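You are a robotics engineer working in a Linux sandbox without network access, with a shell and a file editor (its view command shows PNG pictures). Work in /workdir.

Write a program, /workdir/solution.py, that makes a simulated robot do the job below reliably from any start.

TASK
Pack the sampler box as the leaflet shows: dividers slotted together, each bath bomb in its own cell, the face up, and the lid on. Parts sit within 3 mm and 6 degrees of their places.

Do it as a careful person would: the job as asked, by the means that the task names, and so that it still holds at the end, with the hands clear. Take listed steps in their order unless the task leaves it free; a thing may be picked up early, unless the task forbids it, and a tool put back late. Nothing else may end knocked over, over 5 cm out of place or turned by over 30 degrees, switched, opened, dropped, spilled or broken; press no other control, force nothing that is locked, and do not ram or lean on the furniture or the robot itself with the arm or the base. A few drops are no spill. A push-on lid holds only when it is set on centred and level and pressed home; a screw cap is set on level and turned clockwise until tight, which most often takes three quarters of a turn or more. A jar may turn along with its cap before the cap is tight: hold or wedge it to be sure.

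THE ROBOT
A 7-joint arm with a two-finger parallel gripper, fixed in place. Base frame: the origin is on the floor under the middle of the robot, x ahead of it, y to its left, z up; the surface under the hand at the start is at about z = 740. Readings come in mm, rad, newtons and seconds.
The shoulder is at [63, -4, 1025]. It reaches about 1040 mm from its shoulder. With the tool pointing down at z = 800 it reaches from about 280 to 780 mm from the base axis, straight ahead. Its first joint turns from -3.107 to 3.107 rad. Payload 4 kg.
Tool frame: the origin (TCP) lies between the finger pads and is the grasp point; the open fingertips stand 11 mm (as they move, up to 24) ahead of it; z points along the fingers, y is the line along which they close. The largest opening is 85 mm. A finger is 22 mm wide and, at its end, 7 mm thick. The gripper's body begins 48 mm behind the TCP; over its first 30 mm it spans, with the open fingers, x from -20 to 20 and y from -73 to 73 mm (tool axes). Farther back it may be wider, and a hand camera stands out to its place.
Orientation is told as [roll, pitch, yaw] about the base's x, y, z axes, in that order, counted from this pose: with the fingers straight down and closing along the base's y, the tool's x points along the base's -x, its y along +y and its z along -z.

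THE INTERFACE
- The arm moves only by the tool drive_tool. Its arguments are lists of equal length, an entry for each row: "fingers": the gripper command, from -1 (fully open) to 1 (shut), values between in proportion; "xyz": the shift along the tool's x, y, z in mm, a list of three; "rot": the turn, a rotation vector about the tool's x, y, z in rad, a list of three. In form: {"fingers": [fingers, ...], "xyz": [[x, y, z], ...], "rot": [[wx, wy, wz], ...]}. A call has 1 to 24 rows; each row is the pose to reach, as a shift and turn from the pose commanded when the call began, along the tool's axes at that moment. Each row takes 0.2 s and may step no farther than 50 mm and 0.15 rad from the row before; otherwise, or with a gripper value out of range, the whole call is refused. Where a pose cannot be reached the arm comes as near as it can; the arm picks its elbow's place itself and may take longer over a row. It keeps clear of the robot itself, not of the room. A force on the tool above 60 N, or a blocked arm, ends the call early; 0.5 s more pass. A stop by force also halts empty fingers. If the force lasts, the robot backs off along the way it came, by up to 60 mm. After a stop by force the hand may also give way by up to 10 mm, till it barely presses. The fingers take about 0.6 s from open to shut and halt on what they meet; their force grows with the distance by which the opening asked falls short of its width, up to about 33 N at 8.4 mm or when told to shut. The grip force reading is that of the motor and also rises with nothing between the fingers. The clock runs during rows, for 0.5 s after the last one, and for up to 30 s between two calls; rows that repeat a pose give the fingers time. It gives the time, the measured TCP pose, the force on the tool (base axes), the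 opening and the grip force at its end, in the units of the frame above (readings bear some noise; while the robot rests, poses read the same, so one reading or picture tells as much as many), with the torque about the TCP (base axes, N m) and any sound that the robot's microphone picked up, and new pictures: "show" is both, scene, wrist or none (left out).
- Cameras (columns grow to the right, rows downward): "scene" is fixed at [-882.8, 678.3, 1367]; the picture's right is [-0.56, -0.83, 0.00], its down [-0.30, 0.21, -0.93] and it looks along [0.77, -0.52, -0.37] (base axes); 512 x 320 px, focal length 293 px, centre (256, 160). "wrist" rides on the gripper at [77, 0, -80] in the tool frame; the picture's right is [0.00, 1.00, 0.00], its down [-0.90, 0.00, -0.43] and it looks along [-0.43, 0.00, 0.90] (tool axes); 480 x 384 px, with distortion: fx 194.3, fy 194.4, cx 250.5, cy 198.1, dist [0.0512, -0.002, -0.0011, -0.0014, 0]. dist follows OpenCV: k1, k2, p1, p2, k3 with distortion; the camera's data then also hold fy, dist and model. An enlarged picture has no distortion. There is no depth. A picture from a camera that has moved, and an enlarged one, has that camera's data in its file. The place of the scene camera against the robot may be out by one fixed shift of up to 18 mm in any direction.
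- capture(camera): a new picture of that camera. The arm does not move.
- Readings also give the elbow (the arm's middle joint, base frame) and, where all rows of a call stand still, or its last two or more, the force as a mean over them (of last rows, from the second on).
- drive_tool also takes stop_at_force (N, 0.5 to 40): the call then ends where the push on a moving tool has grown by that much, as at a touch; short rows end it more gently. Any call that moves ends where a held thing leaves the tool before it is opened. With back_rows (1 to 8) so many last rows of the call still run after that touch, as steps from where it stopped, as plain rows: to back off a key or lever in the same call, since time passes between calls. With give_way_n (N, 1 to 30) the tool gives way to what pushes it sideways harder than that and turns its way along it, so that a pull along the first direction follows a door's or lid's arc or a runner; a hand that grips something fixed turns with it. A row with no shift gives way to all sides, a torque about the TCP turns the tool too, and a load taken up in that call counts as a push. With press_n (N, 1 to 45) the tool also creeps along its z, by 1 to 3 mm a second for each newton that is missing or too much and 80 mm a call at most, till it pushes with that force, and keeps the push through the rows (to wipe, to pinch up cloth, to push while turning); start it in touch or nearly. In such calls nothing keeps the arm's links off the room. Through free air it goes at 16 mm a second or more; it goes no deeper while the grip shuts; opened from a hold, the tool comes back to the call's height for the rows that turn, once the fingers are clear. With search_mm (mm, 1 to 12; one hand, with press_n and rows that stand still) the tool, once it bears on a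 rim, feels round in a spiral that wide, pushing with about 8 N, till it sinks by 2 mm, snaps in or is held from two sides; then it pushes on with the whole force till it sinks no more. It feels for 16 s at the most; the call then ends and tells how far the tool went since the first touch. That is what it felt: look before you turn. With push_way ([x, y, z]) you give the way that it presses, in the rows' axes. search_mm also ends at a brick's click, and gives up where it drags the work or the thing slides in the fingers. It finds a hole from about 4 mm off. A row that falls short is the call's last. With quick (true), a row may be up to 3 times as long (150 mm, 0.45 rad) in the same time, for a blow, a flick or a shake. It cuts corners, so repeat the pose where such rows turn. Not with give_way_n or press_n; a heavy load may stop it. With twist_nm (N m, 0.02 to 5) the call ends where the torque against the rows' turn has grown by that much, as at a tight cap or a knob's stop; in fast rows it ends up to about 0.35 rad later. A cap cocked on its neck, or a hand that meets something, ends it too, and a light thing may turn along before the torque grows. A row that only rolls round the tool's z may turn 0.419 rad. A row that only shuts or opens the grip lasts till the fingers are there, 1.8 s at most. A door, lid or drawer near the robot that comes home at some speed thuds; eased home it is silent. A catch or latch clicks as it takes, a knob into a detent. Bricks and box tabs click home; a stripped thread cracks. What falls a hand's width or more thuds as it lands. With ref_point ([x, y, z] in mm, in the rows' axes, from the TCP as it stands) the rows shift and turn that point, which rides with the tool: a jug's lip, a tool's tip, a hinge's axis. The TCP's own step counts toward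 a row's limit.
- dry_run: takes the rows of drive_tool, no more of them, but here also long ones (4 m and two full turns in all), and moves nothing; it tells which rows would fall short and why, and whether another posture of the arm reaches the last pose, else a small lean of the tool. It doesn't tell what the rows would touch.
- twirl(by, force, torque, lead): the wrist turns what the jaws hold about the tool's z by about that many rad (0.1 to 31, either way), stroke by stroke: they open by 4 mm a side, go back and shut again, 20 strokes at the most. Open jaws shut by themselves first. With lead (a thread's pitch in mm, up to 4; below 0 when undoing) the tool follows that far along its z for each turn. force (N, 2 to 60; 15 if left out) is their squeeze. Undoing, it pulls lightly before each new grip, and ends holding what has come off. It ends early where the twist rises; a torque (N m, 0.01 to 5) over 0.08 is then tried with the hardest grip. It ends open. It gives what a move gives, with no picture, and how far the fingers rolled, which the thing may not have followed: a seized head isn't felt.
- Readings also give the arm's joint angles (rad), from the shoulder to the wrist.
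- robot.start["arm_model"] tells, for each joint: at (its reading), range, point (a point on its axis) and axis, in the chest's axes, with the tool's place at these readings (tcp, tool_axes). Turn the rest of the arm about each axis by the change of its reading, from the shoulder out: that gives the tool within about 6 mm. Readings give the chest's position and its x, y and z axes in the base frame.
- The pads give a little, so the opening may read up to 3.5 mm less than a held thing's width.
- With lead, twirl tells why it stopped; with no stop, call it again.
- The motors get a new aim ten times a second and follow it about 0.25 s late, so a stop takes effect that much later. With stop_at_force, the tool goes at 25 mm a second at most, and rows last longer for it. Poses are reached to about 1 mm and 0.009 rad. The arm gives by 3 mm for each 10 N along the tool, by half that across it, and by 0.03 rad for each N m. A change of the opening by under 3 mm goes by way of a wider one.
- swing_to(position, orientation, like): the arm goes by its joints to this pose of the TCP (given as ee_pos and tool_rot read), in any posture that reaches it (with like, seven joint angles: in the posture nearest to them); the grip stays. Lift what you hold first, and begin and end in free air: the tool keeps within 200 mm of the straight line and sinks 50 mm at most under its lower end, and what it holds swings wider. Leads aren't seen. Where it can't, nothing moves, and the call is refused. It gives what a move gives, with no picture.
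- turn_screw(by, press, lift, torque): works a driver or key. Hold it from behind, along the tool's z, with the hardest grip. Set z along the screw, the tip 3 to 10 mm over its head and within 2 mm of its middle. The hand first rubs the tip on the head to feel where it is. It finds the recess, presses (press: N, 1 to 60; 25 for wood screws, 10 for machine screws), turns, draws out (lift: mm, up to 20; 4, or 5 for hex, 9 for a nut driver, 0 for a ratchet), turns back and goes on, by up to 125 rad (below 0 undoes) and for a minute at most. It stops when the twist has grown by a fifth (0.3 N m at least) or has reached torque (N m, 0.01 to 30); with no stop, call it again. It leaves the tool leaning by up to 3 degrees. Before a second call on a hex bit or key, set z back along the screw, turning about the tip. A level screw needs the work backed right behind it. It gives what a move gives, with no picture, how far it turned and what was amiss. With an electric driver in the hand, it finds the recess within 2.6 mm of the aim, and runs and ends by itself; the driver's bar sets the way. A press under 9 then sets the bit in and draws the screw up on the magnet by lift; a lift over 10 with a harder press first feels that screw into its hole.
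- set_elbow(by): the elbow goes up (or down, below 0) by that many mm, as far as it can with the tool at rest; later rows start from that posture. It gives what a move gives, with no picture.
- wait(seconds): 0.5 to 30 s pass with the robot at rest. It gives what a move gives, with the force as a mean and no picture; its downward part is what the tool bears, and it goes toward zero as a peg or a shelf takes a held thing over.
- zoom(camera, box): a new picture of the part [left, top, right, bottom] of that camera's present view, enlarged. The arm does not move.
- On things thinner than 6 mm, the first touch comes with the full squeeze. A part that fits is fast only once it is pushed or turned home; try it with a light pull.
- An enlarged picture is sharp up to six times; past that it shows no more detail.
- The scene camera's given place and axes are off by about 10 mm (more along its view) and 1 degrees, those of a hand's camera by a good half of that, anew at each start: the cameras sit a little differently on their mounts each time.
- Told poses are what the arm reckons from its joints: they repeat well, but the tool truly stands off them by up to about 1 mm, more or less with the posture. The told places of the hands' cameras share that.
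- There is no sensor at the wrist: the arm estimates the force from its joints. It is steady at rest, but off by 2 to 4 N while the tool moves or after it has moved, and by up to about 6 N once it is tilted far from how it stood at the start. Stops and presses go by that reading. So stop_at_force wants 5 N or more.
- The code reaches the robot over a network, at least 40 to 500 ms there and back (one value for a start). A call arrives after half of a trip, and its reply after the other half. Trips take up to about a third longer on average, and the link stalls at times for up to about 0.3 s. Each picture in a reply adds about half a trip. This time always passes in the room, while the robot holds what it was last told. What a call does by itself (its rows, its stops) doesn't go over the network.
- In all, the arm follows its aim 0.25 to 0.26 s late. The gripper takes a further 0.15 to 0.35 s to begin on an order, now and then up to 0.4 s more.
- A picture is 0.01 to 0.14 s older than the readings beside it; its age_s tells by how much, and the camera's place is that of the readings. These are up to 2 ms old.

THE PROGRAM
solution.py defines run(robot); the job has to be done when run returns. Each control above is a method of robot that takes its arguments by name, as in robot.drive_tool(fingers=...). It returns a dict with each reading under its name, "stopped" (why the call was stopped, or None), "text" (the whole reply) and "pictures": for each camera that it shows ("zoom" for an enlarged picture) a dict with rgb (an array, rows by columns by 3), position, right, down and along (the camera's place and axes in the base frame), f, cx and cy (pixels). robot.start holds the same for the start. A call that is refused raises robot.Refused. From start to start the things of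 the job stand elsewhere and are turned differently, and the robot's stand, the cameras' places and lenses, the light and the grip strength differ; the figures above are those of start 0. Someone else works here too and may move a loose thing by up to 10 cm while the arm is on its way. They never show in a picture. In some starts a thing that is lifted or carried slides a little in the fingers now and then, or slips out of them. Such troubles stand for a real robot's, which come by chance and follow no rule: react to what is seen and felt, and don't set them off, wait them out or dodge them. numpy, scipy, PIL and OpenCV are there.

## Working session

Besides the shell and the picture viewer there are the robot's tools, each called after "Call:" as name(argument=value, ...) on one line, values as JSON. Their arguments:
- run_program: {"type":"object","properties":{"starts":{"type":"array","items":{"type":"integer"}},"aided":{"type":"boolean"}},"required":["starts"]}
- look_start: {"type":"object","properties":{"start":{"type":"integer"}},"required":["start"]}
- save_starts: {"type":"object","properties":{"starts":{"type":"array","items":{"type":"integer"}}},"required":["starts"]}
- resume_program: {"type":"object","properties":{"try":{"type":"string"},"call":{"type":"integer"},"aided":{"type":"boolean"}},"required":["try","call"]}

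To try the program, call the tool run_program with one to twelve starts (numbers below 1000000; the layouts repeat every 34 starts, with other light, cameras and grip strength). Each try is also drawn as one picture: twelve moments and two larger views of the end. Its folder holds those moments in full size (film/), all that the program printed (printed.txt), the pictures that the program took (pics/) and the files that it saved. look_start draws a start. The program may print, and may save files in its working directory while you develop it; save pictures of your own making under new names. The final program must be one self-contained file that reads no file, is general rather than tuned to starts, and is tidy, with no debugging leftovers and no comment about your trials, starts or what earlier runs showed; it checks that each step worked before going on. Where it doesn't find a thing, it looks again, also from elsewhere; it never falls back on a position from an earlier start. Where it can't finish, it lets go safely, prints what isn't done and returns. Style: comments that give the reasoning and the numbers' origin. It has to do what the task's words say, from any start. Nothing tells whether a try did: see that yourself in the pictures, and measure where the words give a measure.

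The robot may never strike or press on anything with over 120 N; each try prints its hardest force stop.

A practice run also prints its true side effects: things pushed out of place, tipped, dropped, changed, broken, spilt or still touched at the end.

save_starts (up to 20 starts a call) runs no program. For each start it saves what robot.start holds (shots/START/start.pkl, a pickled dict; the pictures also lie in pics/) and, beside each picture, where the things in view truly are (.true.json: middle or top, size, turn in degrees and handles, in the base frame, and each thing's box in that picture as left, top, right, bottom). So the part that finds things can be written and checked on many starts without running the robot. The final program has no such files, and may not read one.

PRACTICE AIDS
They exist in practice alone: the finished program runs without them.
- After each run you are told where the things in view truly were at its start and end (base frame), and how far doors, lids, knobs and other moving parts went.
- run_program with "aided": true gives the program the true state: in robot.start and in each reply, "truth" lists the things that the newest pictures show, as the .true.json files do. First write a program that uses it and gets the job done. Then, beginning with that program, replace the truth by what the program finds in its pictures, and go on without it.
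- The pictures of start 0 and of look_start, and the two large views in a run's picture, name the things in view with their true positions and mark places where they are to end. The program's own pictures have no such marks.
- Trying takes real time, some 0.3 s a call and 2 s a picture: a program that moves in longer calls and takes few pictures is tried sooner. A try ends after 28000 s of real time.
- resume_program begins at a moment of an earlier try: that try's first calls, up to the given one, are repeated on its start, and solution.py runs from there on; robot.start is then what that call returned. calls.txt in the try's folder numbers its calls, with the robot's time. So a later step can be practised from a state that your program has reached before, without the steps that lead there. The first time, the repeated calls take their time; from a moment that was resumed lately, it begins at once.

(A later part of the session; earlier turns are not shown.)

```bash
cd /workdir && sed -n 1,330p src/d_job.py
```

```text
# ---------------------------------------------------------------- the job

TRIES = 8    # for each part
TOUCH = 8    # N; the force reading is off by up to 4 N while the hand moves
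DETOUR = 16  # the cost above which a bath bomb is rather set down on the way and taken anew

# How far a pose may be out along and about its own axes, before a fit.
ON_TABLE = (10, 10, 0.3, FIXED, FIXED, 0.1)  # its height is known
LOOSE = (10, 10, 10, 0.05, 0.05, 0.1)

# Survey poses: distance from the shoulder, azimuth and pitch (degrees).  Together they show
# all of the table that the arm reaches, and the leaflet from three sides.
SURVEY = ((430, 5, 18), (600, 25, 30), (430, 45, 18), (600, 65, 30), (430, 85, 18))


def standing(its_kind):
    """The doubt for a part that stands upright; a bath bomb's outline tells nothing of its turn."""
    return 10, 10, its_kind.rest[1], FIXED, FIXED, 0.1 if len(its_kind.yaws) > 1 else FIXED


class Scout:
    """Knows where everything is, gets about among it, and looks for what is not known."""

    def __init__(self, robot):
        self.eyes = Eyes()
        self.arm = Arm(robot, self.eyes)
        self.table = TABLE
        self.box = self.leaflet = None
        self.loose = []       # parts that are still to be packed
        self.packed = []      # parts in their places, posed in the box
        self.held = None      # posed in the tool's frame
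        self.way_back = None  # where the hand was before it went in close
        self.surveys = 0

    def space(self, gap, without=None, load=None):
        things = [self.leaflet, self.box, *self.loose]
        things += [Thing(spot.kind, self.box.pose @ spot.pose) for spot in self.packed]
        return Space(self.arm, self.table, [t for t in things if t and t is not without], gap, load)

    def travel(self, goal):
        self.way_back = None
        space = self.space(max(self.arm.gap, self.arm.asked), load=self.held)
        self.arm.move(*space.route(self.arm.pose, goal), step=28 if self.held else 44)
        self.arm.raise_elbow()
        self.way_back = goal

    def views(self, point, distances):
        """Free hand poses that show a point clear of the fingers: poses, costs, slants of the view."""
        choices = grid(every(15), rad([-12, 0, 10, 20, 30, 42, 55]), rad([-20, 0, 20]), rad([-8, -18]), distances)
        poses = hand_poses(np.c_[np.zeros((len(choices), 3)), choices[:, :3]])
        rays = poses[:, :3, 0] * np.sin(choices[:, 3:4]) + poses[:, :3, 2] * np.cos(choices[:, 3:4])
        eyes = point - rays * choices[:, 4:]
        poses = shifted(poses, eyes - poses[:, :3, :3] @ CAMERA)
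        space = self.space(max(self.arm.gap, self.arm.asked), load=self.held)
        gaps = space.gaps(poses)
        good = (gaps[:, 0] > 12) & (gaps[:, 1:].min(1) > 15) & (-rays[:, 2] > 0.5)
        good &= ~self.eyes.hidden(eyes[:, None], point + ring(22, 0, 6)).any(1)
        if not good.any():
            raise Mishap('no place was found to look from')
        slant = np.arccos(-rays[:, 2])
        cost = 3 * slant + 2 * abs(choices[:, 2]) - choices[:, 3] + np.log(choices[:, 4])
        return poses[good], cost[good], slant[good]

    def go_and_see(self, point, distance, like=None):
        """Brings the camera over a point, with the hand turned much as it is or is to be."""
        poses, cost, _ = self.views(point, [distance, 1.3 * distance])
        turn = apart(poses, self.arm.pose if like is None else like)[1]
        self.travel(poses[np.argmin(cost + 0.5 * turn)])

    def survey(self):
        """Pictures of the whole table from 390 above it, well over the leaflet; each time from elsewhere."""
        height, turn = TABLE + 390, (0, -10, 10)[self.surveys % 3]
        self.surveys += 1
        poses = hand_poses([[*apply(upright(self.arm.shoulder, rad(a + turn)), np.array([r, 0, 0]))[:2],
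                             height, rad(a + turn), rad(pitch), 0] for r, a, pitch in SURVEY])
        if self.box:
            self.travel(poses[0])
        else:
            self.arm.move(shifted(self.arm.pose, (height - self.arm.pose[2, 3]) * UP))
            self.arm.swing(poses[0])
        pictures = []
        for pose in poses:
            self.arm.move(pose)
            pictures.append(self.arm.look())
        return pictures

    def workspace(self):
        """Middle and half width of the square that holds all that the arm can reach of the table."""
        return np.r_[self.arm.shoulder[:2] + [430, 380], self.table], 560

    def find_furniture(self, pictures):
        """The lid, the leaflet and the box, in this order: each would confuse the next."""
        middle, radius = self.workspace()
        self.loose = []
        for lid in self.notice(pictures, LID, middle, radius, 1):
            for picture in pictures:
                picture.erase(apply(lid.pose, LID.hull * [1.1, 1.1, 1]))
        self.find_leaflet(pictures)
        score, pose = scan(pictures, BOX, middle, radius)[0]
        if score > 0.45 and not self.packed:
            self.box = Thing(BOX, pose)

    def find_leaflet(self, pictures):
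        middle, radius = self.workspace()
        self.eyes.sheet = None
        # Picture by picture, since some show it from behind.
        matches = [scan([picture], LEAFLET, middle + [150, 150, 0], radius)[0] for picture in pictures]
        score, pose = max(matches, key=lambda match: match[0])
        if score > 0.55:
            showing = [picture for picture, match in zip(pictures, matches) if match[0] > 0.8 * score]
            self.leaflet = Thing(LEAFLET, fit(showing, LEAFLET, pose, ON_TABLE, (14, 10, 6, 4))[0])
        if self.leaflet:
            self.eyes.sheet = self.leaflet.pose @ SHEET

    def find_parts(self, pictures):
        middle, radius = self.workspace()
        for its_kind in (FACE, *ROUND.values()):
            self.notice(pictures, its_kind, middle, radius, 4)
        # The dividers' rack shares a pan with the lid; far from it, hoses look much like them.
        for lid in [thing for thing in self.loose if thing.kind is LID]:
            for its_kind in (TEAL, GOLD):
                self.notice(pictures, its_kind, lid.place, 300, 2)

    def notice(self, pictures, its_kind, middle, radius, count):
        """Scans for a kind of part and brings the list of loose parts up to date."""
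        found = []
        for score, pose in scan(pictures, its_kind, np.r_[middle[:2], self.table + its_kind.rest[0]], radius, count):
            places = [self.box.pose @ spot.pose for spot in self.packed if spot.kind is its_kind]
            if score < its_kind.least or any(apart(pose, place)[0] < 20 for place in places):
                continue
            same = [t for t in self.loose if t.kind is its_kind and apart(t.pose, pose)[0] < 20]
            thing = same[0] if same else Thing(its_kind, pose)
            thing.pose, thing.score = pose, score
            self.loose += [] if same else [thing]
            found.append(thing)
        return found

    def calibrate(self):
        """Finds the camera's true seat on the hand, and the table's height, from the empty box.

        Views from all sides tell a shift of the camera from a shift of the box, leaning
        views give the heights, near and far ones tell a turn of the camera from a shift.
        """
        poses, _, slant = self.views(self.box.place + FLOOR * UP, [215, 340])
        poses = poses[(slant < rad(27)) & (poses[:, 2, 2] < -np.cos(rad(36)))]
        chosen = [poses[np.argmax(poses[:, 2, 3])]]
        while len(chosen) < 7:
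            nearest = np.min([np.dot([1, 200], apart(poses, pose)) for pose in chosen], 0)
            chosen.append(poses[nearest.argmax()])
        chosen.sort(key=lambda pose: wrap(yaw_of(pose) - self.arm.azimuth(self.box.place)))
        sights = []
        for pose in chosen:
            self.travel(pose)
            picture = self.arm.look(self.box.bounds(20))
            score, pose = scan([picture], BOX, self.box.place, 30)[0]
            pose, share = fit([picture], EMPTY_BOX, pose, LOOSE, (9, 6, 4, 2.5, 1.5, 1.5))
            if share > 0.5:
                points, planes, contrast, _ = find_edges(picture, EMPTY_BOX, pose, 1.5)
                sights.append((picture.told, points, planes @ picture.camera[:3, :3], contrast))
                box = pose
        if len(sights) < 6:
            raise Mishap('the box is not where it was seen')

        def misses(x):
            pose, mount = upright(x[:3], x[3]), frame(x[4:7], x[7:])
            return np.concatenate([(apply(inv(told @ mount) @ pose, points) * planes).sum(1) * contrast
                                   for told, points, planes, contrast in sights])

        x = least_squares(misses, np.r_[box[:3, 3], yaw_of(box), np.zeros(6)], loss='soft_l1', f_scale=0.3,
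                          x_scale=[1, 1, 1, 0.01, 1, 1, 1, 0.01, 0.01, 0.01]).x
        if np.percentile(abs(misses(x)), 80) > 1.0:
            raise Mishap('the box moved while it was measured')
        self.box.pose, self.table, self.eyes.mount = upright(x[:3], x[3]), x[2], frame(x[4:7], x[7:])

    def get_bearings(self):
        pictures = self.survey()
        # Most of what is bright in these pictures is the table.
        self.eyes.neutral = np.median(np.vstack([p.chroma[(p.light > 0.85) & ~p.fingers()] for p in pictures]), 0)
        self.find_furniture(pictures)
        if not self.box:
            raise Mishap('the box was not found')
        self.calibrate()
        self.find_leaflet(pictures)
        self.find_parts(pictures)

    def measure_box(self, picture):
        """Follows the box by its rim; tells whether it is still about where it was."""
        pose, share = fit([picture], BOX, self.box.pose, ON_TABLE, (4, 2.5, 1.5, 1.5))
        if share < 0.5:
            return False
        self.box.pose = upright((*pose[:2, 3], self.table), yaw_of(pose))
        return True

    def look_in_box(self, like=None):
        """A near picture of the box, which is searched for if it has been moved."""
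        for distance in (215, 330, 420):
            self.go_and_see(self.box.place + 20 * UP, distance, like)
            picture = self.arm.look(self.box.bounds(10) if distance < 300 else None)
            if self.measure_box(picture) and distance < 300:
                return picture
            score, pose = scan([picture], BOX, self.box.place, 140)[0]
            if score > 0.35:
                # The box looks the same after half a turn: keep to the side that was begun.
                yaw = yaw_of(self.box.pose)
                pose = upright(pose[:3, 3], yaw + wrap(yaw_of(pose) - yaw, np.pi))
                self.box.pose = fit([picture], BOX, pose, ON_TABLE, (9, 6, 4, 2.5))[0]
                self.go_and_see(self.box.place + 20 * UP, 215, like)
                picture = self.arm.look(self.box.bounds(10))
                if self.measure_box(picture):
                    return picture
        raise Mishap('the box was not found again')

    def search(self, its_kind, place):
        """Looks around a place; someone may have moved a part by 100, or it may have rolled."""
        self.go_and_see(np.r_[place[:2], self.table + 20], 300)
        self.notice([self.arm.look()], its_kind, place, 170, 3)

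    def look_all_over(self):
        pictures = self.survey()
        self.find_furniture(pictures)
        self.find_parts(pictures)
        self.look_in_box()

    def cell_of(self, pose):
        """The cell of the box that a pose lies in, or None."""
        place = (inv(self.box.pose) @ pose)[:2, 3]
        return np.round(place / CELL).astype(int) if abs(place).max() < WALL else None

    def trouble(self, thing):
        """For choosing among like parts: a sure match first, and then the one at the handiest distance."""
        if self.cell_of(thing.pose) is not None:
            return -1
        hidden = self.eyes.hidden(thing.place + 400 * UP, thing.place + ring(40, 0, 6)).any()
        unsure = max(1.4 * thing.kind.least - thing.score, 0)
        return abs(norm((thing.place - self.arm.shoulder)[:2]) - 500) + 400 * hidden + 1e4 * unsure


class Packer(Scout):
    """Moves the parts.  A spot is a part as it is to lie, posed in the box."""

    def __init__(self, robot):
        super().__init__(robot)
        self.vacated = []  # parts as they stood when they were taken: places known to bear them
        self.redone = []   # a spot for each time that its part was not well in it
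        self.flaws = {}    # what had to be left as it was, by spot

    # ------------------------------------------------------------ choosing a grip

    def rate_takes(self, thing, hands):
        """Hand poses for taking a part, fitted into its cell if it lies in one, and their costs."""
        its_kind, cell = thing.kind, self.cell_of(thing.pose)
        if its_kind.drops is None or cell is None:
            space = self.space(its_kind.opening, thing)
            return hands, space.cost(hands, (-35 * hands[:, :3, 2], its_kind.lift * UP))
        # Fingers that come down beside their aim shove the bath bomb over, or take it off centre.
        shifts, play = into_cell(inv(self.box.pose) @ hands, cell, its_kind.width + 2.8, np.arange(0, 2.1, 0.5), 0)
        shifts = shifts @ self.box.pose[:3, :3].T
        aside = abs(shifts @ hands[:, :3, :3])
        cost = np.where((play > -0.3) & (aside[..., :2] < 7).all(2), aside @ [0.3, 1, 2], np.inf)
        hands = shifted(hands, shifts[np.arange(len(hands)), cost.argmin(1)])
        return hands, cost.min(1) + self.space(its_kind.width, thing).cost(hands, (25 * UP, 50 * UP))

    def rate_puts(self, spot, hands, without=None):
        """Hand poses for putting a part in its spot, fitted into its cell if it has one, and their costs."""
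        its_kind, extra = spot.kind, 0
        if its_kind.drops is not None:
            cell = np.round(spot.place[:2] / CELL)
            shifts, play = into_cell(inv(self.box.pose) @ hands, cell, its_kind.release, its_kind.drops, 1.2)
            # The scatter of a landing grows with the fall; a shift is an error from the outset.
            cost = (0.6 * (shifts[..., 2] - its_kind.drops[0]) + 2 * (shifts[..., :2] ** 2).sum(2)
                    + np.where(play > 0.5, 4 / np.maximum(play, 0.5), np.inf))
            hands = shifted(hands, shifts[np.arange(len(hands)), cost.argmin(1)] @ self.box.pose[:3, :3].T)
            extra = cost.min(1)
        return hands, extra + self.space(its_kind.release, without).cost(hands, (25 * UP, 50 * UP))

    def plan(self, thing, spot, picture=None):
        """The hand's pose for the best grip on a part that also serves at its spot; None if there is none.

        The part is only turned about the vertical on its way, so both ends share one lean.
        """
        its_kind, best = thing.kind, (np.inf, None)
        turning = misfit(its_kind, its_kind.headings - its_kind.headings[:, None])
        for lean in sorted(its_kind.leans, key=norm):
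            if 6 * norm(lean) > best[0]:
                break
            hands = grips(its_kind, lean)
            takes, take_cost = self.rate_takes(thing, thing.pose @ hands)
            put_cost = (self.rate_puts(spot, self.box.pose @ spot.pose @ hands, thing)[1] + turning).min(1)
            if its_kind in ROUND.values() and self.resting_places(its_kind):
                put_cost = np.minimum(put_cost, DETOUR + 2)
            if picture and its_kind is FACE:
                take_cost += self.clutter(picture, takes)
            cost = take_cost + put_cost + 6 * norm(lean)
            if cost.min() < best[0]:
                best = cost.min(), takes[cost.argmin()]
        return best[1]

    def clutter(self, picture, takes):
        """Cost of edges under the fingertips: the face is held below the height of a pan's rim."""
        feet = grid([-11, -5, 0, 5, 11], [25, 28, 31, 34, 37], [tip_ahead(FACE.width)])
        feet = np.array([[apply(take, feet * [1, side, 1]) for side in (1, -1)] for take in takes])
        light = np.nan_to_num(picture.read('light', feet), nan=1.0)
        return 15 * np.ptp(light, axis=2).max(1)

    def hands_at(self, pose):
        """The hand's poses with the held part at a pose, turned every way; and what each turn costs."""
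        turns = self.held.kind.headings
        hands = np.array([pose @ upright((0, 0, 0), turn) @ inv(self.held.pose) for turn in turns])
        return hands, misfit(self.held.kind, turns)

    def aim(self, spot):
        """The best pose of the hand for letting the held part go at its spot, and its cost."""
        hands, turning = self.hands_at(self.box.pose @ spot.pose)
        hands, cost = self.rate_puts(spot, hands)
        return hands[np.argmin(cost + turning)], np.min(cost + turning)

    def resting_places(self, its_kind):
        """Where such a part can be set down: where one like it stood, and nothing stands now."""
        return [old.pose for old in self.vacated if old.kind.hold == its_kind.hold
                and all(norm(old.place - thing.place) > 20 for thing in self.loose)]

    # ------------------------------------------------------------ taking a part

    def examine(self, thing, spot):
        """Measures a loose part from near by; gives the picture, or None if the part is not there."""
        its_kind = thing.kind
        self.go_and_see(thing.place + 18 * UP, 170 + 0.5 * abs(its_kind.hull).max(), self.plan(thing, spot))
        picture = self.arm.look(thing.bounds(22))
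```

```bash
cd /workdir && sed -n 331,800p src/d_job.py
```

```text
        if thing in self.notice([picture], its_kind, thing.place, 24, 2):
            thing.pose, share = fit([picture], its_kind, thing.pose, standing(its_kind))
            if share > 0.5 and its_kind is FACE:
                thing.pose = self.face_up(picture, thing.pose)
            if share > 0.5:
                return picture
        self.loose.remove(thing)
        self.search(its_kind, thing.place)
        return None

    @staticmethod
    def face_up(picture, pose):
        pose = turn_face(picture, pose)
        if pose is None:
            raise Mishap('its face does not show')
        return pose

    def find(self, spot):
        """A loose part for a spot, and a near picture of it."""
        for surveyed in (False, True):
            for _ in range(4):
                things = [thing for thing in self.loose if thing.kind is spot.kind]
                if not things:
                    break
                thing = min(things, key=self.trouble)
                picture = self.examine(thing, spot)
                if picture:
                    return thing, picture
            if not surveyed:
                self.look_all_over()
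        raise Mishap('it was not found')

    def pick(self, thing, spot, picture):
        arm, its_kind = self.arm, thing.kind
        take = self.plan(thing, spot, picture)
        if take is None:
            thing.score = 0  # another of its kind, if there is one, is tried next
            raise Mishap('the hand finds no room for it')
        in_box = self.cell_of(thing.pose) is not None
        in_cell = in_box and its_kind.drops is not None
        back = UP if in_cell else -take[:3, 2]
        opening = arm.asked = its_kind.width + 2.8 if in_cell else its_kind.opening
        self.travel(shifted(take, 35 * back))
        # A last look: it shows that the part is still there, and its height by parallax.
        second = arm.look(thing.bounds(10))
        pose, share = fit([picture, second], its_kind, thing.pose, standing(its_kind), (4, 2.5, 1.5, 1.5))
        if share < 0.4:
            raise Mishap('it is no longer where it was seen')
        if not in_cell:
            take = pose @ inv(thing.pose) @ take
        thing.pose = pose
        arm.move(shifted(take, 25 * back), take, step=5, touch=TOUCH)
        if apart(arm.pose, take)[0] > 2.5:
            raise Mishap('the fingers met something on the way to it')
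        arm.grip(its_kind.squeeze)
        if not arm.holding or abs(arm.gap - its_kind.width) > 6:
            arm.grip(opening)
            raise Mishap('the fingers missed it')
        self.loose.remove(thing)
        self.vacated += [] if in_box else [thing]
        self.held = Thing(its_kind, inv(arm.pose) @ thing.pose)
        self.held.pose[1, 3] -= apply(self.held.pose, its_kind.hold[0] * UP)[1]  # the fingers centre it
        self.held.gap = arm.gap
        self.way_back = None
        arm.move(shifted(arm.pose, (its_kind.entry if in_box else its_kind.lift) * UP), step=8)

    def measure_held(self, picture):
        """Finds how the part sits in the fingers: it may have slid along the pads."""
        held, hand = self.held, self.arm.pose
        if held.kind in ROUND.values():
            # The camera looks at it aslant and mixes up x and z.  The opening does not:
            # where it is held, the ball narrows by 0.85 for each mm that it slides out.
            held.pose[2, 3] += (held.gap - self.arm.gap) / 0.85
            held.gap = self.arm.gap
        pose, share = fit([picture], held.kind, hand @ held.pose, held.kind.play, axes=hand[:3, :3])
        if share < 0.3:
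            raise Mishap('it is not seen in the fingers')
        held.pose = inv(hand) @ pose

    # ------------------------------------------------------------ putting it down

    def let_go(self, opening):
        arm, its_kind = self.arm, self.held.kind
        self.held = None
        if its_kind in ROUND.values():
            # Open wide enough to drop it, the fingers may jam in a cell and would lift the box.
            gap = arm.gap
            arm.grip(gap + 4)
            opening = gap + 0.8
        arm.grip(opening)
        arm.move(shifted(arm.pose, 35 * UP), step=8)

    def set_aside(self):
        """Sets the held part down where the hand can come at it upright."""
        its_kind, options = self.held.kind, []
        space = self.space(its_kind.opening)
        for pose in self.resting_places(its_kind):
            hands, turning = self.hands_at(pose)
            again = space.cost(pose @ grips(its_kind, np.zeros(2)), [35 * UP]).min()
            cost = space.cost(hands, [35 * UP]) + turning + min(again, 100)
            options.append((cost.min(), hands[cost.argmin()]))
        cost, goal = min(options, key=lambda option: option[0], default=(np.inf, None))
        if cost == np.inf:
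            raise Mishap('no place was found to set it down')
        self.travel(shifted(goal, (its_kind.lift + 10) * UP))
        self.arm.move(shifted(goal, (2 if its_kind in ROUND.values() else -1) * UP), step=4, touch=TOUCH)
        if self.arm.pose[2, 3] - goal[2, 3] > 6:
            raise Mishap('something is in the way where it was to be set down')
        self.loose.append(Thing(its_kind, goal @ self.held.pose))
        self.let_go(its_kind.release)

    def level(self):
        """A divider that met something has pivoted in the fingers: stands it across a corner of the rim."""
        corners = [self.hands_at(self.box.pose @ upright((0, 0, 0), turn) @ upright((40, 40, RIM), -np.pi / 4))[0]
                   for turn in every(90)]
        hands = np.vstack(corners)
        goal = hands[self.space(self.arm.gap).cost(hands, [25 * UP]).argmin()]
        self.travel(shifted(goal, 25 * UP))
        self.arm.move(shifted(goal, -8 * UP), step=2, touch=2.5 * TOUCH)
        self.held.pose = inv(shifted(goal, (self.arm.pose[2, 3] - goal[2, 3]) * UP)) @ goal @ self.held.pose
        self.arm.move(self.way_back, step=8)

    def put(self, spot):
        arm, its_kind = self.arm, spot.kind
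        goal, cost = self.aim(spot)
        if cost == np.inf:
            raise Mishap('the hand finds no room at its place')
        # A teal divider is measured over the box's middle, where its end is clear of the teal guides.
        aside = self.box.pose[:3, :3] @ (spot.place * [0, -1, 0]) * (its_kind is TEAL)
        self.travel(shifted(goal, aside + (its_kind.entry + 16) * UP))
        picture = arm.look()
        self.measure_held(picture)
        if its_kind is not LID and not self.measure_box(picture):
            self.look_in_box()
            raise Mishap('the box had been moved')
        goal, cost = self.aim(spot)
        if cost == np.inf:
            raise Mishap('it has slid too far in the fingers')
        path = [shifted(goal, height * UP) for height in (its_kind.entry, 7.5)]
        if its_kind in ROUND.values():
            # The fingers' spines pass the rim with 1.5 more to spare.
            inward = self.box.pose[:3, :3] @ (spot.place * [-1.5, -1.5, 0] / CELL)
            path = [shifted(pose, inward) for pose in path] + path[1:]
        arm.move(path[0], step=10)
        self.way_back = path[0]
        # What rests on something is pushed 3 further, which the arm's give turns into 10 N at most.
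        arm.move(*path[1:], shifted(goal, (-3 if its_kind.drops is None else 0) * UP), step=3, touch=TOUCH)
        if arm.pose[2, 3] - goal[2, 3] > 4:
            raise Mishap('it does not go in')
        if its_kind is LID and not arm.move(shifted(goal, -12 * UP), step=1.5, touch=2 * TOUCH):
            raise Mishap('the box was not felt under it')
        self.let_go(its_kind.release)

    def press(self, spot):
        """Presses a divider home with shut fingers; tells how high it stands above its place."""
        arm = self.arm
        goal = arm.pose
        top = apply(self.box.pose @ spot.pose, DIVIDER * UP)
        goal[:3, 3] = top - tip_ahead(0) * goal[:3, 2] + 11 * abs(goal[2, 0]) * UP
        arm.grip(0)
        arm.move(shifted(goal, 6 * UP), shifted(goal, -4 * UP), step=2, touch=TOUCH)
        height = arm.pose[2, 3] - goal[2, 3]
        arm.move(shifted(arm.pose, 20 * UP), step=10)
        return height

    # ------------------------------------------------------------ checking and trying again

    def fault(self, spot, picture):
        """How a part lies at its spot: its pose (None if it is not there), and what is wrong with that."""
        its_kind, place = spot.kind, self.box.pose @ spot.pose
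        doubt = (LOOSE if its_kind is LID else (5, 5, 1, FIXED, FIXED, FIXED) if its_kind.drops is not None
                 else (0.5, 5, 1.5, FIXED, FIXED, 0.05))
        pose, share = fit([picture], its_kind, place, doubt, (8, 6, 4, 2.5, 1.5))
        if share < 0.4:
            return None, 'it is not in its place'
        off = inv(place) @ pose
        if its_kind is LID:
            # Level and this low, it can only be around the box, which it may have shoved a little.
            seated = abs(off[2, 3]) < 3 and tilt_of(off) < rad(2.5) and norm(off[:2, 3]) < 10
            return pose, None if seated else 'it is not home'
        # 3 mm are allowed, and the picture is good to 0.4.
        return pose, None if norm(off[:2, 3]) < 2.6 else f'it lies {norm(off[:2, 3]):.1f} mm off its place'

    def check(self, spot, picture):
        """Books a part as packed if it lies well, or cannot be helped; as loose again if not."""
        pose, fault = self.fault(spot, picture)
        if spot in self.packed:
            self.packed.remove(spot)
        self.flaws.pop(spot, None)
        if fault and pose is not None and spot.kind.drops is not None and self.redone.count(spot) >= 2:
            self.flaws[spot], fault = fault, None
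        if not fault:
            self.packed.append(spot)
            return
        self.redone.append(spot)
        if pose is None:
            self.search(spot.kind, self.box.place)
        else:
            self.loose.append(Thing(spot.kind, pose))
        raise Mishap(fault)

    def pack(self, spot):
        """One try at one part."""
        its_kind = spot.kind
        if not self.held:
            thing, picture = self.find(spot)
            self.pick(thing, spot, picture)
        if its_kind in ROUND.values() and self.aim(spot)[1] > DETOUR and self.resting_places(its_kind):
            self.set_aside()
            thing, picture = self.find(spot)
            self.pick(thing, spot, picture)
        self.put(spot)
        if its_kind in (TEAL, GOLD) and self.press(spot) > 2.5:
            self.loose.append(Thing(its_kind, self.box.pose @ spot.pose))
            raise Mishap('it stands too high')
        if its_kind is LID:
            self.go_and_see(self.box.place + 50 * UP, 230)
            self.check(spot, self.arm.look(self.box.bounds(18)))
        else:
            self.check(spot, self.look_in_box())

    def recover(self, tries):
        """Gets the hand clear after a mishap, and finds out anew what may have been wrong."""
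        arm, lost = self.arm, None
        if self.held and not arm.holding:
            lost, self.held = Thing(self.held.kind, arm.pose @ self.held.pose), None
        if self.way_back is not None:
            arm.move(self.way_back, step=10)
        if lost:
            self.search(lost.kind, lost.place)
        elif self.held and self.held.kind in (TEAL, GOLD):
            self.level()
        elif self.held and (self.held.kind is LID or tries % 2 == 0):
            self.set_aside()
            self.look_in_box()
        elif not self.held and self.surveys and self.box and tries % 3 == 0:
            self.look_all_over()

    def attempt(self, name, action, *arguments):
        """Does something till it works; tells whether it did."""
        troubles = (Mishap, self.arm.robot.Refused)
        for tries in range(1, TRIES + 1):
            try:
                action(*arguments)
                return True
            except troubles as trouble:
                print(f'{name}: {trouble}')
            try:
                self.recover(tries)
            except troubles as trouble:
                print(f'{name}: {trouble}')
        return False

    def next_spot(self):
        """Of the first step that is not done, the part that is the least trouble to get."""
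        def trouble(spot):
            return min((self.trouble(thing) for thing in self.loose if thing.kind is spot.kind), default=1e4)

        for step in STEPS:
            spots = [spot for spot in step if spot not in self.packed]
            if spots:
                return min(spots, key=trouble)
        return None

    def finish(self):
        while self.next_spot():
            spot = self.next_spot()
            if not self.attempt(spot.kind.name, self.pack, spot):
                break
        missing = [spot.kind.name for step in STEPS for spot in step if spot not in self.packed]
        missing += [f'{spot.kind.name} ({flaw})' for spot, flaw in self.flaws.items()]
        print('Not done: ' + ', '.join(missing) if missing else 'The box is packed.')


def run(robot):
    packer = Packer(robot)
    if packer.attempt('getting the bearings', packer.get_bearings):
        packer.finish()
    else:
        print('Not done: nothing is packed.')
```

```bash
cd /workdir && cat dev/hook.py dev/mk.sh dev/lib.py dev/s.sh; cat dev/x4.py dev/x5.py
```

```text
# ======== dev hook ========
import pickle, time as _time, traceback, builtins
_LOG=[]
def print(*a): _LOG.append(' '.join(str(x) for x in a))
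def _show(pose): return '(%.1f %.1f %.1f|%.1f t%.1f)'%(*pose[:3,3],np.degrees(yaw_of(pose)),np.degrees(tilt_of(pose)))
class _Rec:
    def __init__(s,r):
        s._r=r; s.start=r.start; s.Refused=r.Refused; s.n=0; s.log=[('start',{},r.start)]; s.truth=r.start.get('truth',[]); s.clock=0; s.box=None
    def __getattr__(s,name):
        def call(**kw):
            s.n+=1
            r=getattr(s._r,name)(**kw); s.log.append((name,kw,r)); s.clock=r.get('clock',s.clock)
            if r.get('pictures'): s.truth=r.get('truth',[])
            snd=[(k,v) for k,v in r.items() if 'sound' in k or 'hear' in k or 'reach' in k]
            if name!='set_elbow' and (r.get('stopped') or snd): print('      [%d] %s'%(s.n,(r.get('stopped') or '')[:60]),snd or '',r.get('ee_pos'),r.get('force'),r.get('finger_gap'))
            return r
        return call
_R=None
_NAMES={'box':'sampler box','lid':'sampler lid','face':'mini face bath bomb','leaflet':'sampler leaflet'}
def _true(k,pose):
    n=_NAMES.get(k.name.split()[0],'card divider' if 'divider' in k.name else 'mini bath bomb')
    T=[t for t in _R.truth if t['name']==n]
    if not T: return ''
    c=apply(pose,UP*{'sampler box':23,'sampler lid':21.5,'card divider':14,'mini bath bomb':18}.get(n,10.5)); t=min(T,key=lambda t:norm(c-t['centre']))
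    return 'err %s yaw %s tilt %s'%((c-t['centre']).round(1),t.get('yaw'),t.get('tilt'))
_fit=fit
def fit(pictures,k,pose,doubt,*a,**kw):
    p,sh=_fit(pictures,k,pose,doubt,*a,**kw)
    if VERBOSE: print('    [%d] %s fit %s %s moved %s share %.2f %s'%(_R.n,traceback.extract_stack()[-2].name,k.name,_show(p),(inv(pose)@p)[:3,3].round(1),sh,_true(k,p)))
    return p,sh
def _wrap(cls,name,after):
    f=getattr(cls,name)
    def g(s,*a,**k):
        r=f(s,*a,**k); after(s,r,*a); return r
    setattr(cls,name,g)
def _hand(T): return '(%.0f %.0f %.0f h%.0f p%.0f r%.0f)'%(*T[:3,3],*np.degrees(Rotation.from_matrix(T[:3,:3]*[1,-1,-1]).as_euler('ZYX')*[1,-1,1]))
_wrap(Packer,'get_bearings',lambda s,r:print('bearings t=%.0f mount'%_R.clock,s.eyes.mount[:3,3].round(1),'box',_show(s.box.pose),'leaflet',s.leaflet and _show(s.leaflet.pose),[(t.kind.name[:4],round(t.score,2),*t.place[:2].round().astype(int).tolist()) for t in s.loose]))
_wrap(Packer,'pick',lambda s,r,*a:print('  [%d] picked'%_R.n,s.held.kind.name,_hand(s.arm.pose),'gap',s.arm.gap,'q3 %.2f'%s.arm.reply['joint angles'][2]))
def _mb(s,r,*a):
    if r:
        o=getattr(_R,'box',None); _R.box=s.box.pose
        if o is not None and apart(o,s.box.pose)[0]>1.2: print('  box moved',(inv(o)@s.box.pose)[:2,3].round(1),round(np.degrees(yaw_of(inv(o)@s.box.pose)),1))
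_wrap(Packer,'measure_box',_mb)
_wrap(Packer,'press',lambda s,r,*a:print('  pressed %.1f'%r))
_wrap(Packer,'pack',lambda s,r,*a:print('[%d] t=%.0f PACKED'%(_R.n,_R.clock),a[0].kind.name))

def _fault(s,r,spot,pic):
    if r[0] is None: print('  FAULT absent'); return
    off=inv(s.box.pose@spot.pose)@r[0]; y=''
    if spot.kind is FACE:
        f=turn_face(pic,r[0]); y='yaw %s'%(None if f is None else round(np.degrees(wrap(yaw_of(inv(s.box.pose@spot.pose)@f),np.pi)),1))
    print('  off',spot.kind.name,np.round(spot.place[:2]/CELL).astype(int),off[:3,3].round(1),y,_true(spot.kind,s.box.pose@spot.pose))
_wrap(Packer,'fault',_fault)
_lg=Packer.let_go
def _let_go(s,o):
    h=inv(s.box.pose)@s.arm.pose; t=h@s.held.pose
    print('  [%d] let go'%_R.n,_hand(h),'part',_show(t),'gap',s.arm.gap); _lg(s,o)
Packer.let_go=_let_go
import io
_KINDS=[BOX,EMPTY_BOX,LEAFLET,TEAL,GOLD,FACE,LID,*ROUND.values(),*sum(STEPS,[])]
class _P(pickle.Pickler):
    def persistent_id(s,o):
        if o is _R: return -1
        for i,k in enumerate(_KINDS):
            if o is k: return i
class _U(pickle.Unpickler):
    def persistent_load(s,i): return _R if i<0 else _KINDS[i]
    def find_class(s,m,n): return globals()[n] if n in ('Packer','Arm','Eyes','Thing','Picture') else super().find_class(m,n)
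_STATES={}
def _save(p):
    import sys,types
    m=sys.modules.setdefault(Packer.__module__,types.ModuleType(Packer.__module__))
    for c in (Packer,Arm,Eyes,Thing,Picture): setattr(m,c.__name__,c)
    b=io.BytesIO(); _P(b).dump(p); _STATES[_R.n]=b.getvalue()
def _before(cls,name):
    f=getattr(cls,name)
    def g(s,*a,**k):
        _save(s); return f(s,*a,**k)
    setattr(cls,name,g)
_before(Packer,'pack'); _before(Packer,'put')
_wrap(Packer,'get_bearings',lambda s,r:_save(s))
RESUME=None; EXPERIMENT=None; VERBOSE=True
_run=run
def run(robot):
    global _R
    _R=_Rec(robot); t0=_time.process_time()
    try:
        if RESUME or EXPERIMENT:
            if RESUME:
                import glob
                S=pickle.load(open(sorted(glob.glob('/workdir/runs/%s*'%RESUME[0]))[0]+'/states.pkl','rb'))
                p=_U(io.BytesIO(S[RESUME[1]])).load(); _R.n=RESUME[1]; _R.log*=RESUME[1]+1
            else:
                p=Packer(_R); p.get_bearings()
            (EXPERIMENT or Packer.finish)(p)
        else: _run(_R)
    except Exception: print(traceback.format_exc()[-1500:])
    print('calls',_R.n,'pictures',sum(1 for l in _R.log if l[2].get('pictures')),'clock',_R.clock,'cpu %.0f'%(_time.process_time()-t0))
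    open('log.txt','w').write('\n'.join(_LOG)+'\n')
    builtins.print("\n".join([l[:170] for l in _LOG if (EXPERIMENT and " fit " not in l and "stopped in" not in l) or not l.startswith((" ","[","bearings"))][-(70 if EXPERIMENT else 6):]))
    for l in _R.log:
        for p in (l[2].get('pictures') or {}).values():
            if l[0]!='start' : p['rgb']=cv2.imencode('.png',p['rgb'])[1]
    pickle.dump(_R.log,open('log.pkl','wb')); pickle.dump(_STATES,open('states.pkl','wb'))
#!/bin/bash
# usage: mk.sh [extra python] [experiment file] -> solution.py with the dev hook
cd /workdir; cat src/[a-e]_*.py dev/hook.py $2 > solution.py; [ -n "$1" ] && echo "$1" >> solution.py; python3 -m py_compile solution.py && wc -l solution.py
import sys,pickle,glob,os,time
src=''.join(open(f).read() for f in sorted(glob.glob('/workdir/src/[a-e]_*.py')))
exec(compile(src,'/tmp/joined.py','exec')); open('/tmp/joined.py','w').write(src)
def told_hand(last):
    T=frame(last['ee_pos']); T[:3,:3]=Rotation.from_euler('xyz',last['tool_rot']).as_matrix()*[-1,1,-1]; return T
_s=pickle.load(open('/workdir/shots/5/start.pkl','rb')); SEAT=inv(told_hand(_s))@camera_pose(_s['pictures']['wrist'])
def oldpic(eyes,d,n,gap=85):
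    v=pickle.load(open(f'/workdir/runs/{d}/{n}.pkl','rb')); p=Picture(eyes,v['pic'],camera_pose(v['pic'])@inv(SEAT),gap); p.truth=v['last'].get('truth',[]); return p
def draw(p,things=(),scale=2,mask=True,edges=True,pts=None):
    im=p.data['rgb'][:,:,::-1].copy()
    if mask: im[p.fingers()]=(im[p.fingers()]*.7+[60,0,0]).astype(np.uint8)
    im=cv2.resize(im,None,fx=scale,fy=scale,interpolation=cv2.INTER_CUBIC)
    def dot(P,c):
        for q in (p.pixels(P)+.5)*scale-.5: cv2.circle(im,tuple(int(round(v*16)) for v in q),16,c,-1,cv2.LINE_AA,4)
    for k,pose in things:
        for e in k.edges: dot(apply(pose,e[1]),(0,0,255))
        if k.hull is not None: dot(outline(p,apply(pose,k.hull))[0],(0,0,255))
        if k is LEAFLET:
            for T,h,r in k.solids: dot(apply(pose@T,grid([-1,-.5,0,.5,1],[-1,1],[-1,1])*h),(255,0,0))
    if pts is not None: dot(pts,(0,255,0))
    return im
def sheet(ims,cols,name='m'):
    h=max(i.shape[0] for i in ims); w=max(i.shape[1] for i in ims)
    ims=[cv2.copyMakeBorder(i,0,h-i.shape[0],0,w-i.shape[1],0) for i in ims]
    while len(ims)%cols: ims.append(np.zeros_like(ims[0]))
    cv2.imwrite(f'/workdir/pics/{name}.png',np.vstack([np.hstack(ims[i:i+cols]) for i in range(0,len(ims),cols)]))
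def show(pose): return '(%.1f %.1f %.1f | %.1f tilt %.1f)'%(*pose[:3,3],np.degrees(yaw_of(pose)),np.degrees(tilt_of(pose)))
def loadlog(d):
    L=pickle.load(open(f'/workdir/runs/{d}/log.pkl','rb'))
    for l in [l for l in L if l[0]!='start']:
        for p in (l[2].get('pictures') or {}).values(): p['rgb']=cv2.imdecode(p['rgb'],1)
    return L
def logpic(L,n,eyes):
    last=[l[2] for l in L[:n+1] if 'ee_pos' in l[2]][-1]; r=L[n][2]
    p=Picture(eyes,list(r['pictures'].values())[-1],told_pose(last),last['finger_gap']); p.truth=r.get('truth',[]); return p
import io
def state(d,n,**kw):
    class R: pass
    K=[BOX,EMPTY_BOX,LEAFLET,TEAL,GOLD,FACE,LID,*ROUND.values(),*sum(STEPS,[])]
    class U(pickle.Unpickler):
        def persistent_load(s,i): return None if i<0 else K[i]
        def find_class(s,m,n): return globals()[n] if n in ('Packer','Arm','Eyes','Thing','Picture') else super().find_class(m,n)
    S=pickle.load(open(f'/workdir/runs/{d}/states.pkl','rb')); k=max(i for i in S if i<=n)
    return U(io.BytesIO(S[k])).load()
#!/bin/bash
# usage: s.sh RUN_start  : log without fits and routine lines
grep -v " fit \|pressed\|stopped in row.*force on the tool changed" /workdir/runs/$1/log.txt | sed 's/ bath bomb//; s/  */ /g' | cut -c1-${2:-130}

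def _meas(p,spot,tag):
    pic=p.look_in_box()
    q,sq=_fit([pic],spot.kind,p.box.pose@spot.pose,(5,5,1,FIXED,FIXED,FIXED),(8,6,4,2.5,1.5))
    T=[t for t in _R.truth if 'bath bomb' in t['name'] and 'pan' not in t['name']]; t=min(T,key=lambda t:norm(np.array(t['centre'])[:2]-q[:2,3]))
    print(tag,'[%d]'%_R.n,'box',_show(p.box.pose),'bomb',(inv(p.box.pose@spot.pose)@q)[:3,3].round(1),'%.2f'%sq,t['centre'],t.get('tilt'))
    return q
def _drag(p,spot,q,to,gap,deep,press=None):
    arm=p.arm; e=apply(p.box.pose@spot.pose,np.r_[to,0.])-q[:3,3]; e[2]=0
    h=np.arctan2(e[1],e[0])+np.pi/2; az=arm.azimuth(q[:3,3]); h=az+wrap(h-az,np.pi)
    z=p.table+FLOOR+17+np.sqrt(19**2-gap**2/4)+tip_ahead(gap)
    T=hand_poses([*q[:2,3],z,h,0,0])[0]
    arm.asked=gap; arm.move(shifted(T,25*UP)); p.way_back=arm.pose
    arm.move(shifted(T,4*UP),shifted(T,-4*UP),step=2,touch=6)
    at=arm.pose; print('   touch dz %.1f'%(at[2,3]-z),(at[:2,3]-T[:2,3]).round(1),arm.reply['force'],arm.gap,'want',(p.box.pose[:3,:3].T@e).round(1))
    if press:
        arm.drive(inv(at)@np.array([at,at]+[shifted(at,e*k/4) for k in (1,2,3,4,4,4)]),press_n=press)
    else:
        a=shifted(at,-deep*UP)
        arm.drive(inv(at)@np.array([a,a]+[shifted(a,e*k/4) for k in (1,2,3,4,4,4)]))
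    print('   after',(p.box.pose[:3,:3].T@(arm.pose-at)[:3,3]).round(1),arm.reply['force'],arm.gap)
    arm.drive(inv(arm.pose)@np.array([shifted(arm.pose,k*UP) for k in (4,10,25,25)]))
def EXPERIMENT(p):
    spot=STEPS[2][2]; p.loose=[t for t in p.loose if p.cell_of(t.pose) is None]
    q=_meas(p,spot,'start')
    for to,gap,deep,press in (((0,0),16,1,None),((3,-3),16,0,None),((0,0),16,2,None),((0,4),22,1,None),((0,0),22,1,None),((-4,0),16,0,4),((0,0),16,0,4),((5,5),12,1,None),((0,0),12,1,None)):
        _drag(p,spot,q,to,gap,deep,press); q=_meas(p,spot,str((to,gap,deep,press)))

def _meas(p,spot,tag):
    pic=p.look_in_box()
    q,sq=_fit([pic],spot.kind,p.box.pose@spot.pose,(5,5,1,FIXED,FIXED,FIXED),(8,6,4,2.5,1.5))
    q=turn_face(pic,q); off=inv(p.box.pose@spot.pose)@q
    T=[t for t in _R.truth if 'face' in t['name']]; t=T[0]
    print(tag,'[%d]'%_R.n,'box',_show(p.box.pose),'face',off[:3,3].round(1),'yaw %.1f'%np.degrees(wrap(yaw_of(off),np.pi)),t['centre'],t.get('yaw'),t.get('tilt'))
    return q
def _drag(p,spot,q,to,turn,gap,deep,hd,shut=None):
    arm=p.arm; e=apply(p.box.pose@spot.pose,np.r_[to,0.])-q[:3,3]; e[2]=0
    h=yaw_of(p.box.pose)+rad(hd); az=arm.azimuth(q[:3,3]); h=az+wrap(h-az,np.pi)
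    z=p.table+FLOOR+np.interp(gap/2,[2,8,14,18,21],[21,20.3,18,14.5,10])+tip_ahead(gap)
    T=hand_poses([*q[:2,3],z,h,0,0])[0]
    arm.asked=gap; arm.move(shifted(T,25*UP)); p.way_back=arm.pose
    arm.move(shifted(T,4*UP),shifted(T,-5*UP),step=2,touch=6)
    at=arm.pose; print('   touch dz %.1f'%(at[2,3]-z),(at[:2,3]-T[:2,3]).round(1),arm.reply['force'],arm.gap,'want',((p.box.pose@spot.pose)[:3,:3].T@e).round(1),turn)
    a=shifted(at,-deep*UP)
    if shut: arm.grip(shut)
    arm.drive(inv(at)@np.array([a,a]+[shifted(a,e*k/4)@frame((0,0,0),-rad(turn)*k/4*UP) for k in (1,2,3,4,4,4)]))
    print('   after',((p.box.pose@spot.pose)[:3,:3].T@(arm.pose-at)[:3,3]).round(1),arm.reply['force'],arm.gap)
    arm.drive(inv(arm.pose)@np.array([shifted(arm.pose,k*UP) for k in (4,10,25,25)]))
def EXPERIMENT(p):
    spot=STEPS[3][1]
    q=_meas(p,spot,'start')
    for a in (((0,0),10,28,4,45),((0,0),-10,28,4,45),((0,0),10,30,0,45,25),((0,0),-10,30,0,45,25),((0,0),10,30,2,45,22),((0,0),-10,30,2,45,22),((0,0),10,22,5,0),((0,0),-10,22,5,0)):
        _drag(p,spot,q,*a); q=_meas(p,spot,str(a))
```

```bash
cd /workdir && cat dev/x6.py; cat dev/lp.py; ls runs | tail -30; dev/s.sh 028_start0 160; python3 dev/lp.py 028_start0 4 0.8 120 122 124 126 128 130 132 134
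```

```text
def EXPERIMENT(p):
    out=[]; p.arm.asked=85
    for pt in ((240,423.5,761),(148,409,761)):
        pt=np.array(pt,float)
        poses,cost,slant=p.views(pt,[150])
        eyes=poses[:,:3,3]+poses[:,:3,:3]@CAMERA; d=unit(eyes-pt); az=p.arm.azimuth(pt)
        for a,s in ((0,0),(180,50),(90,45),(-90,45),(0,35)):
            w=np.array([np.cos(az+rad(a))*np.sin(rad(s)),np.sin(az+rad(a))*np.sin(rad(s)),np.cos(rad(s))])
            i=np.argmin(np.arccos(np.clip(d@w,-1,1))+.1*cost); p.travel(poses[i])
            pic=p.arm.look(pt+grid([-20,20],[-20,20],[-15,15])); out.append(pic)
            print(_R.n,d[i].round(2),_hand(poses[i]))
        print([t for t in _R.truth if norm(np.array(t['centre'])-pt)<10])
    pickle.dump([(q.data,q.hand,q.gap,p.eyes.mount,p.eyes.neutral) for q in out],open('views.pkl','wb'))
    cv2.imwrite('v.png',cv2.resize(np.vstack([np.hstack([q.data['rgb'][:,48:-48,::-1] for q in out[i:i+5]]) for i in (0,5)]),None,fx=.8,fy=.8,interpolation=cv2.INTER_AREA))
import sys,pickle,cv2,numpy as np,glob
d=glob.glob(f'/workdir/runs/{sys.argv[1]}*')[0]; cols=int(sys.argv[2]); sc=float(sys.argv[3]); L=pickle.load(open(d+'/log.pkl','rb')); ims=[]
for n in sys.argv[4:]:
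    n=int(n)
    while not L[n][2].get('pictures'): n-=1
    i=cv2.imdecode(list(L[n][2]['pictures'].values())[-1]['rgb'],1)[:,:,::-1].copy(); cv2.putText(i,str(n),(3,14),0,.5,(0,0,255),1); ims.append(i)
while len(ims)%cols: ims.append(np.zeros_like(ims[0]))
m=np.vstack([np.hstack(ims[i:i+cols]) for i in range(0,len(ims),cols)])
cv2.imwrite('/workdir/pics/m.png',cv2.resize(m,None,fx=sc,fy=sc,interpolation=cv2.INTER_CUBIC if sc>1 else cv2.INTER_AREA))
007_start5
008_start5
009_start5
010_start5
011_start5
012_start5
013_start5
014_start5
015_start5
016_start5
017_start5
018_start5
019_start1
019_start2
020_start5
021_start0
021_start1
021_start2
021_start3
021_start4
021_start6
021_start7
021_start8
022_start1
023_start1
024_start1
025_start8
026_start5
027_start8
028_start0
120 [ 0.02 -0.03 1. ] (274 365 819 h120 p10 r0)
123 [-0.33 -0.49 0.81] (219 441 825 h-90 p-12 r20)
126 [-0.53 0.26 0.81] (230 397 825 h120 p-12 r-20)
129 [ 0.48 -0.28 0.83] (316 380 774 h150 p42 r0)
132 [0.25 0.43 0.87] (232 409 829 h60 p-12 r0)
[{'name': 'mini', 'centre': [240.0, 423.0, 760.0], 'size': [40.0, 40.0, 36.0], 'yaw': -89.0, 'tilt': 122, 'foot_top_z': [728.0, 793.0]}]
134 [ 0.02 -0.03 1. ] (182 351 819 h120 p10 r0)
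138 [-0.19 -0.56 0.81] (123 421 825 h-75 p-12 r20)
Traceback (most recent call last):
 File "solution.py", line 1546, in run
 (EXPERIMENT or Packer.finish)(p)
 ~~~~~~~~~~~~~~~~~~~~~~~~~~~~~^^^
 File "solution.py", line 1565, in EXPERIMENT
 i=np.argmin(np.arccos(np.clip(d@w,-1,1))+.1*cost); p.travel(poses[i])
 ~~~~~~~~^^^^^^^^^^
 File "solution.py", line 884, in travel
 self.arm.move(*space.route(self.arm.pose, goal), step=28 if self.held else 44)
 ~~~~~~~~~~~^^^^^^^^^^^^^^^^^^^^^
 File "solution.py", line 805, in route
 raise Mishap('no free way was found for the hand')
<run_path>.Mishap: no free way was found for the hand

calls 138 pictures 125 clock 319.0 cpu 19
```

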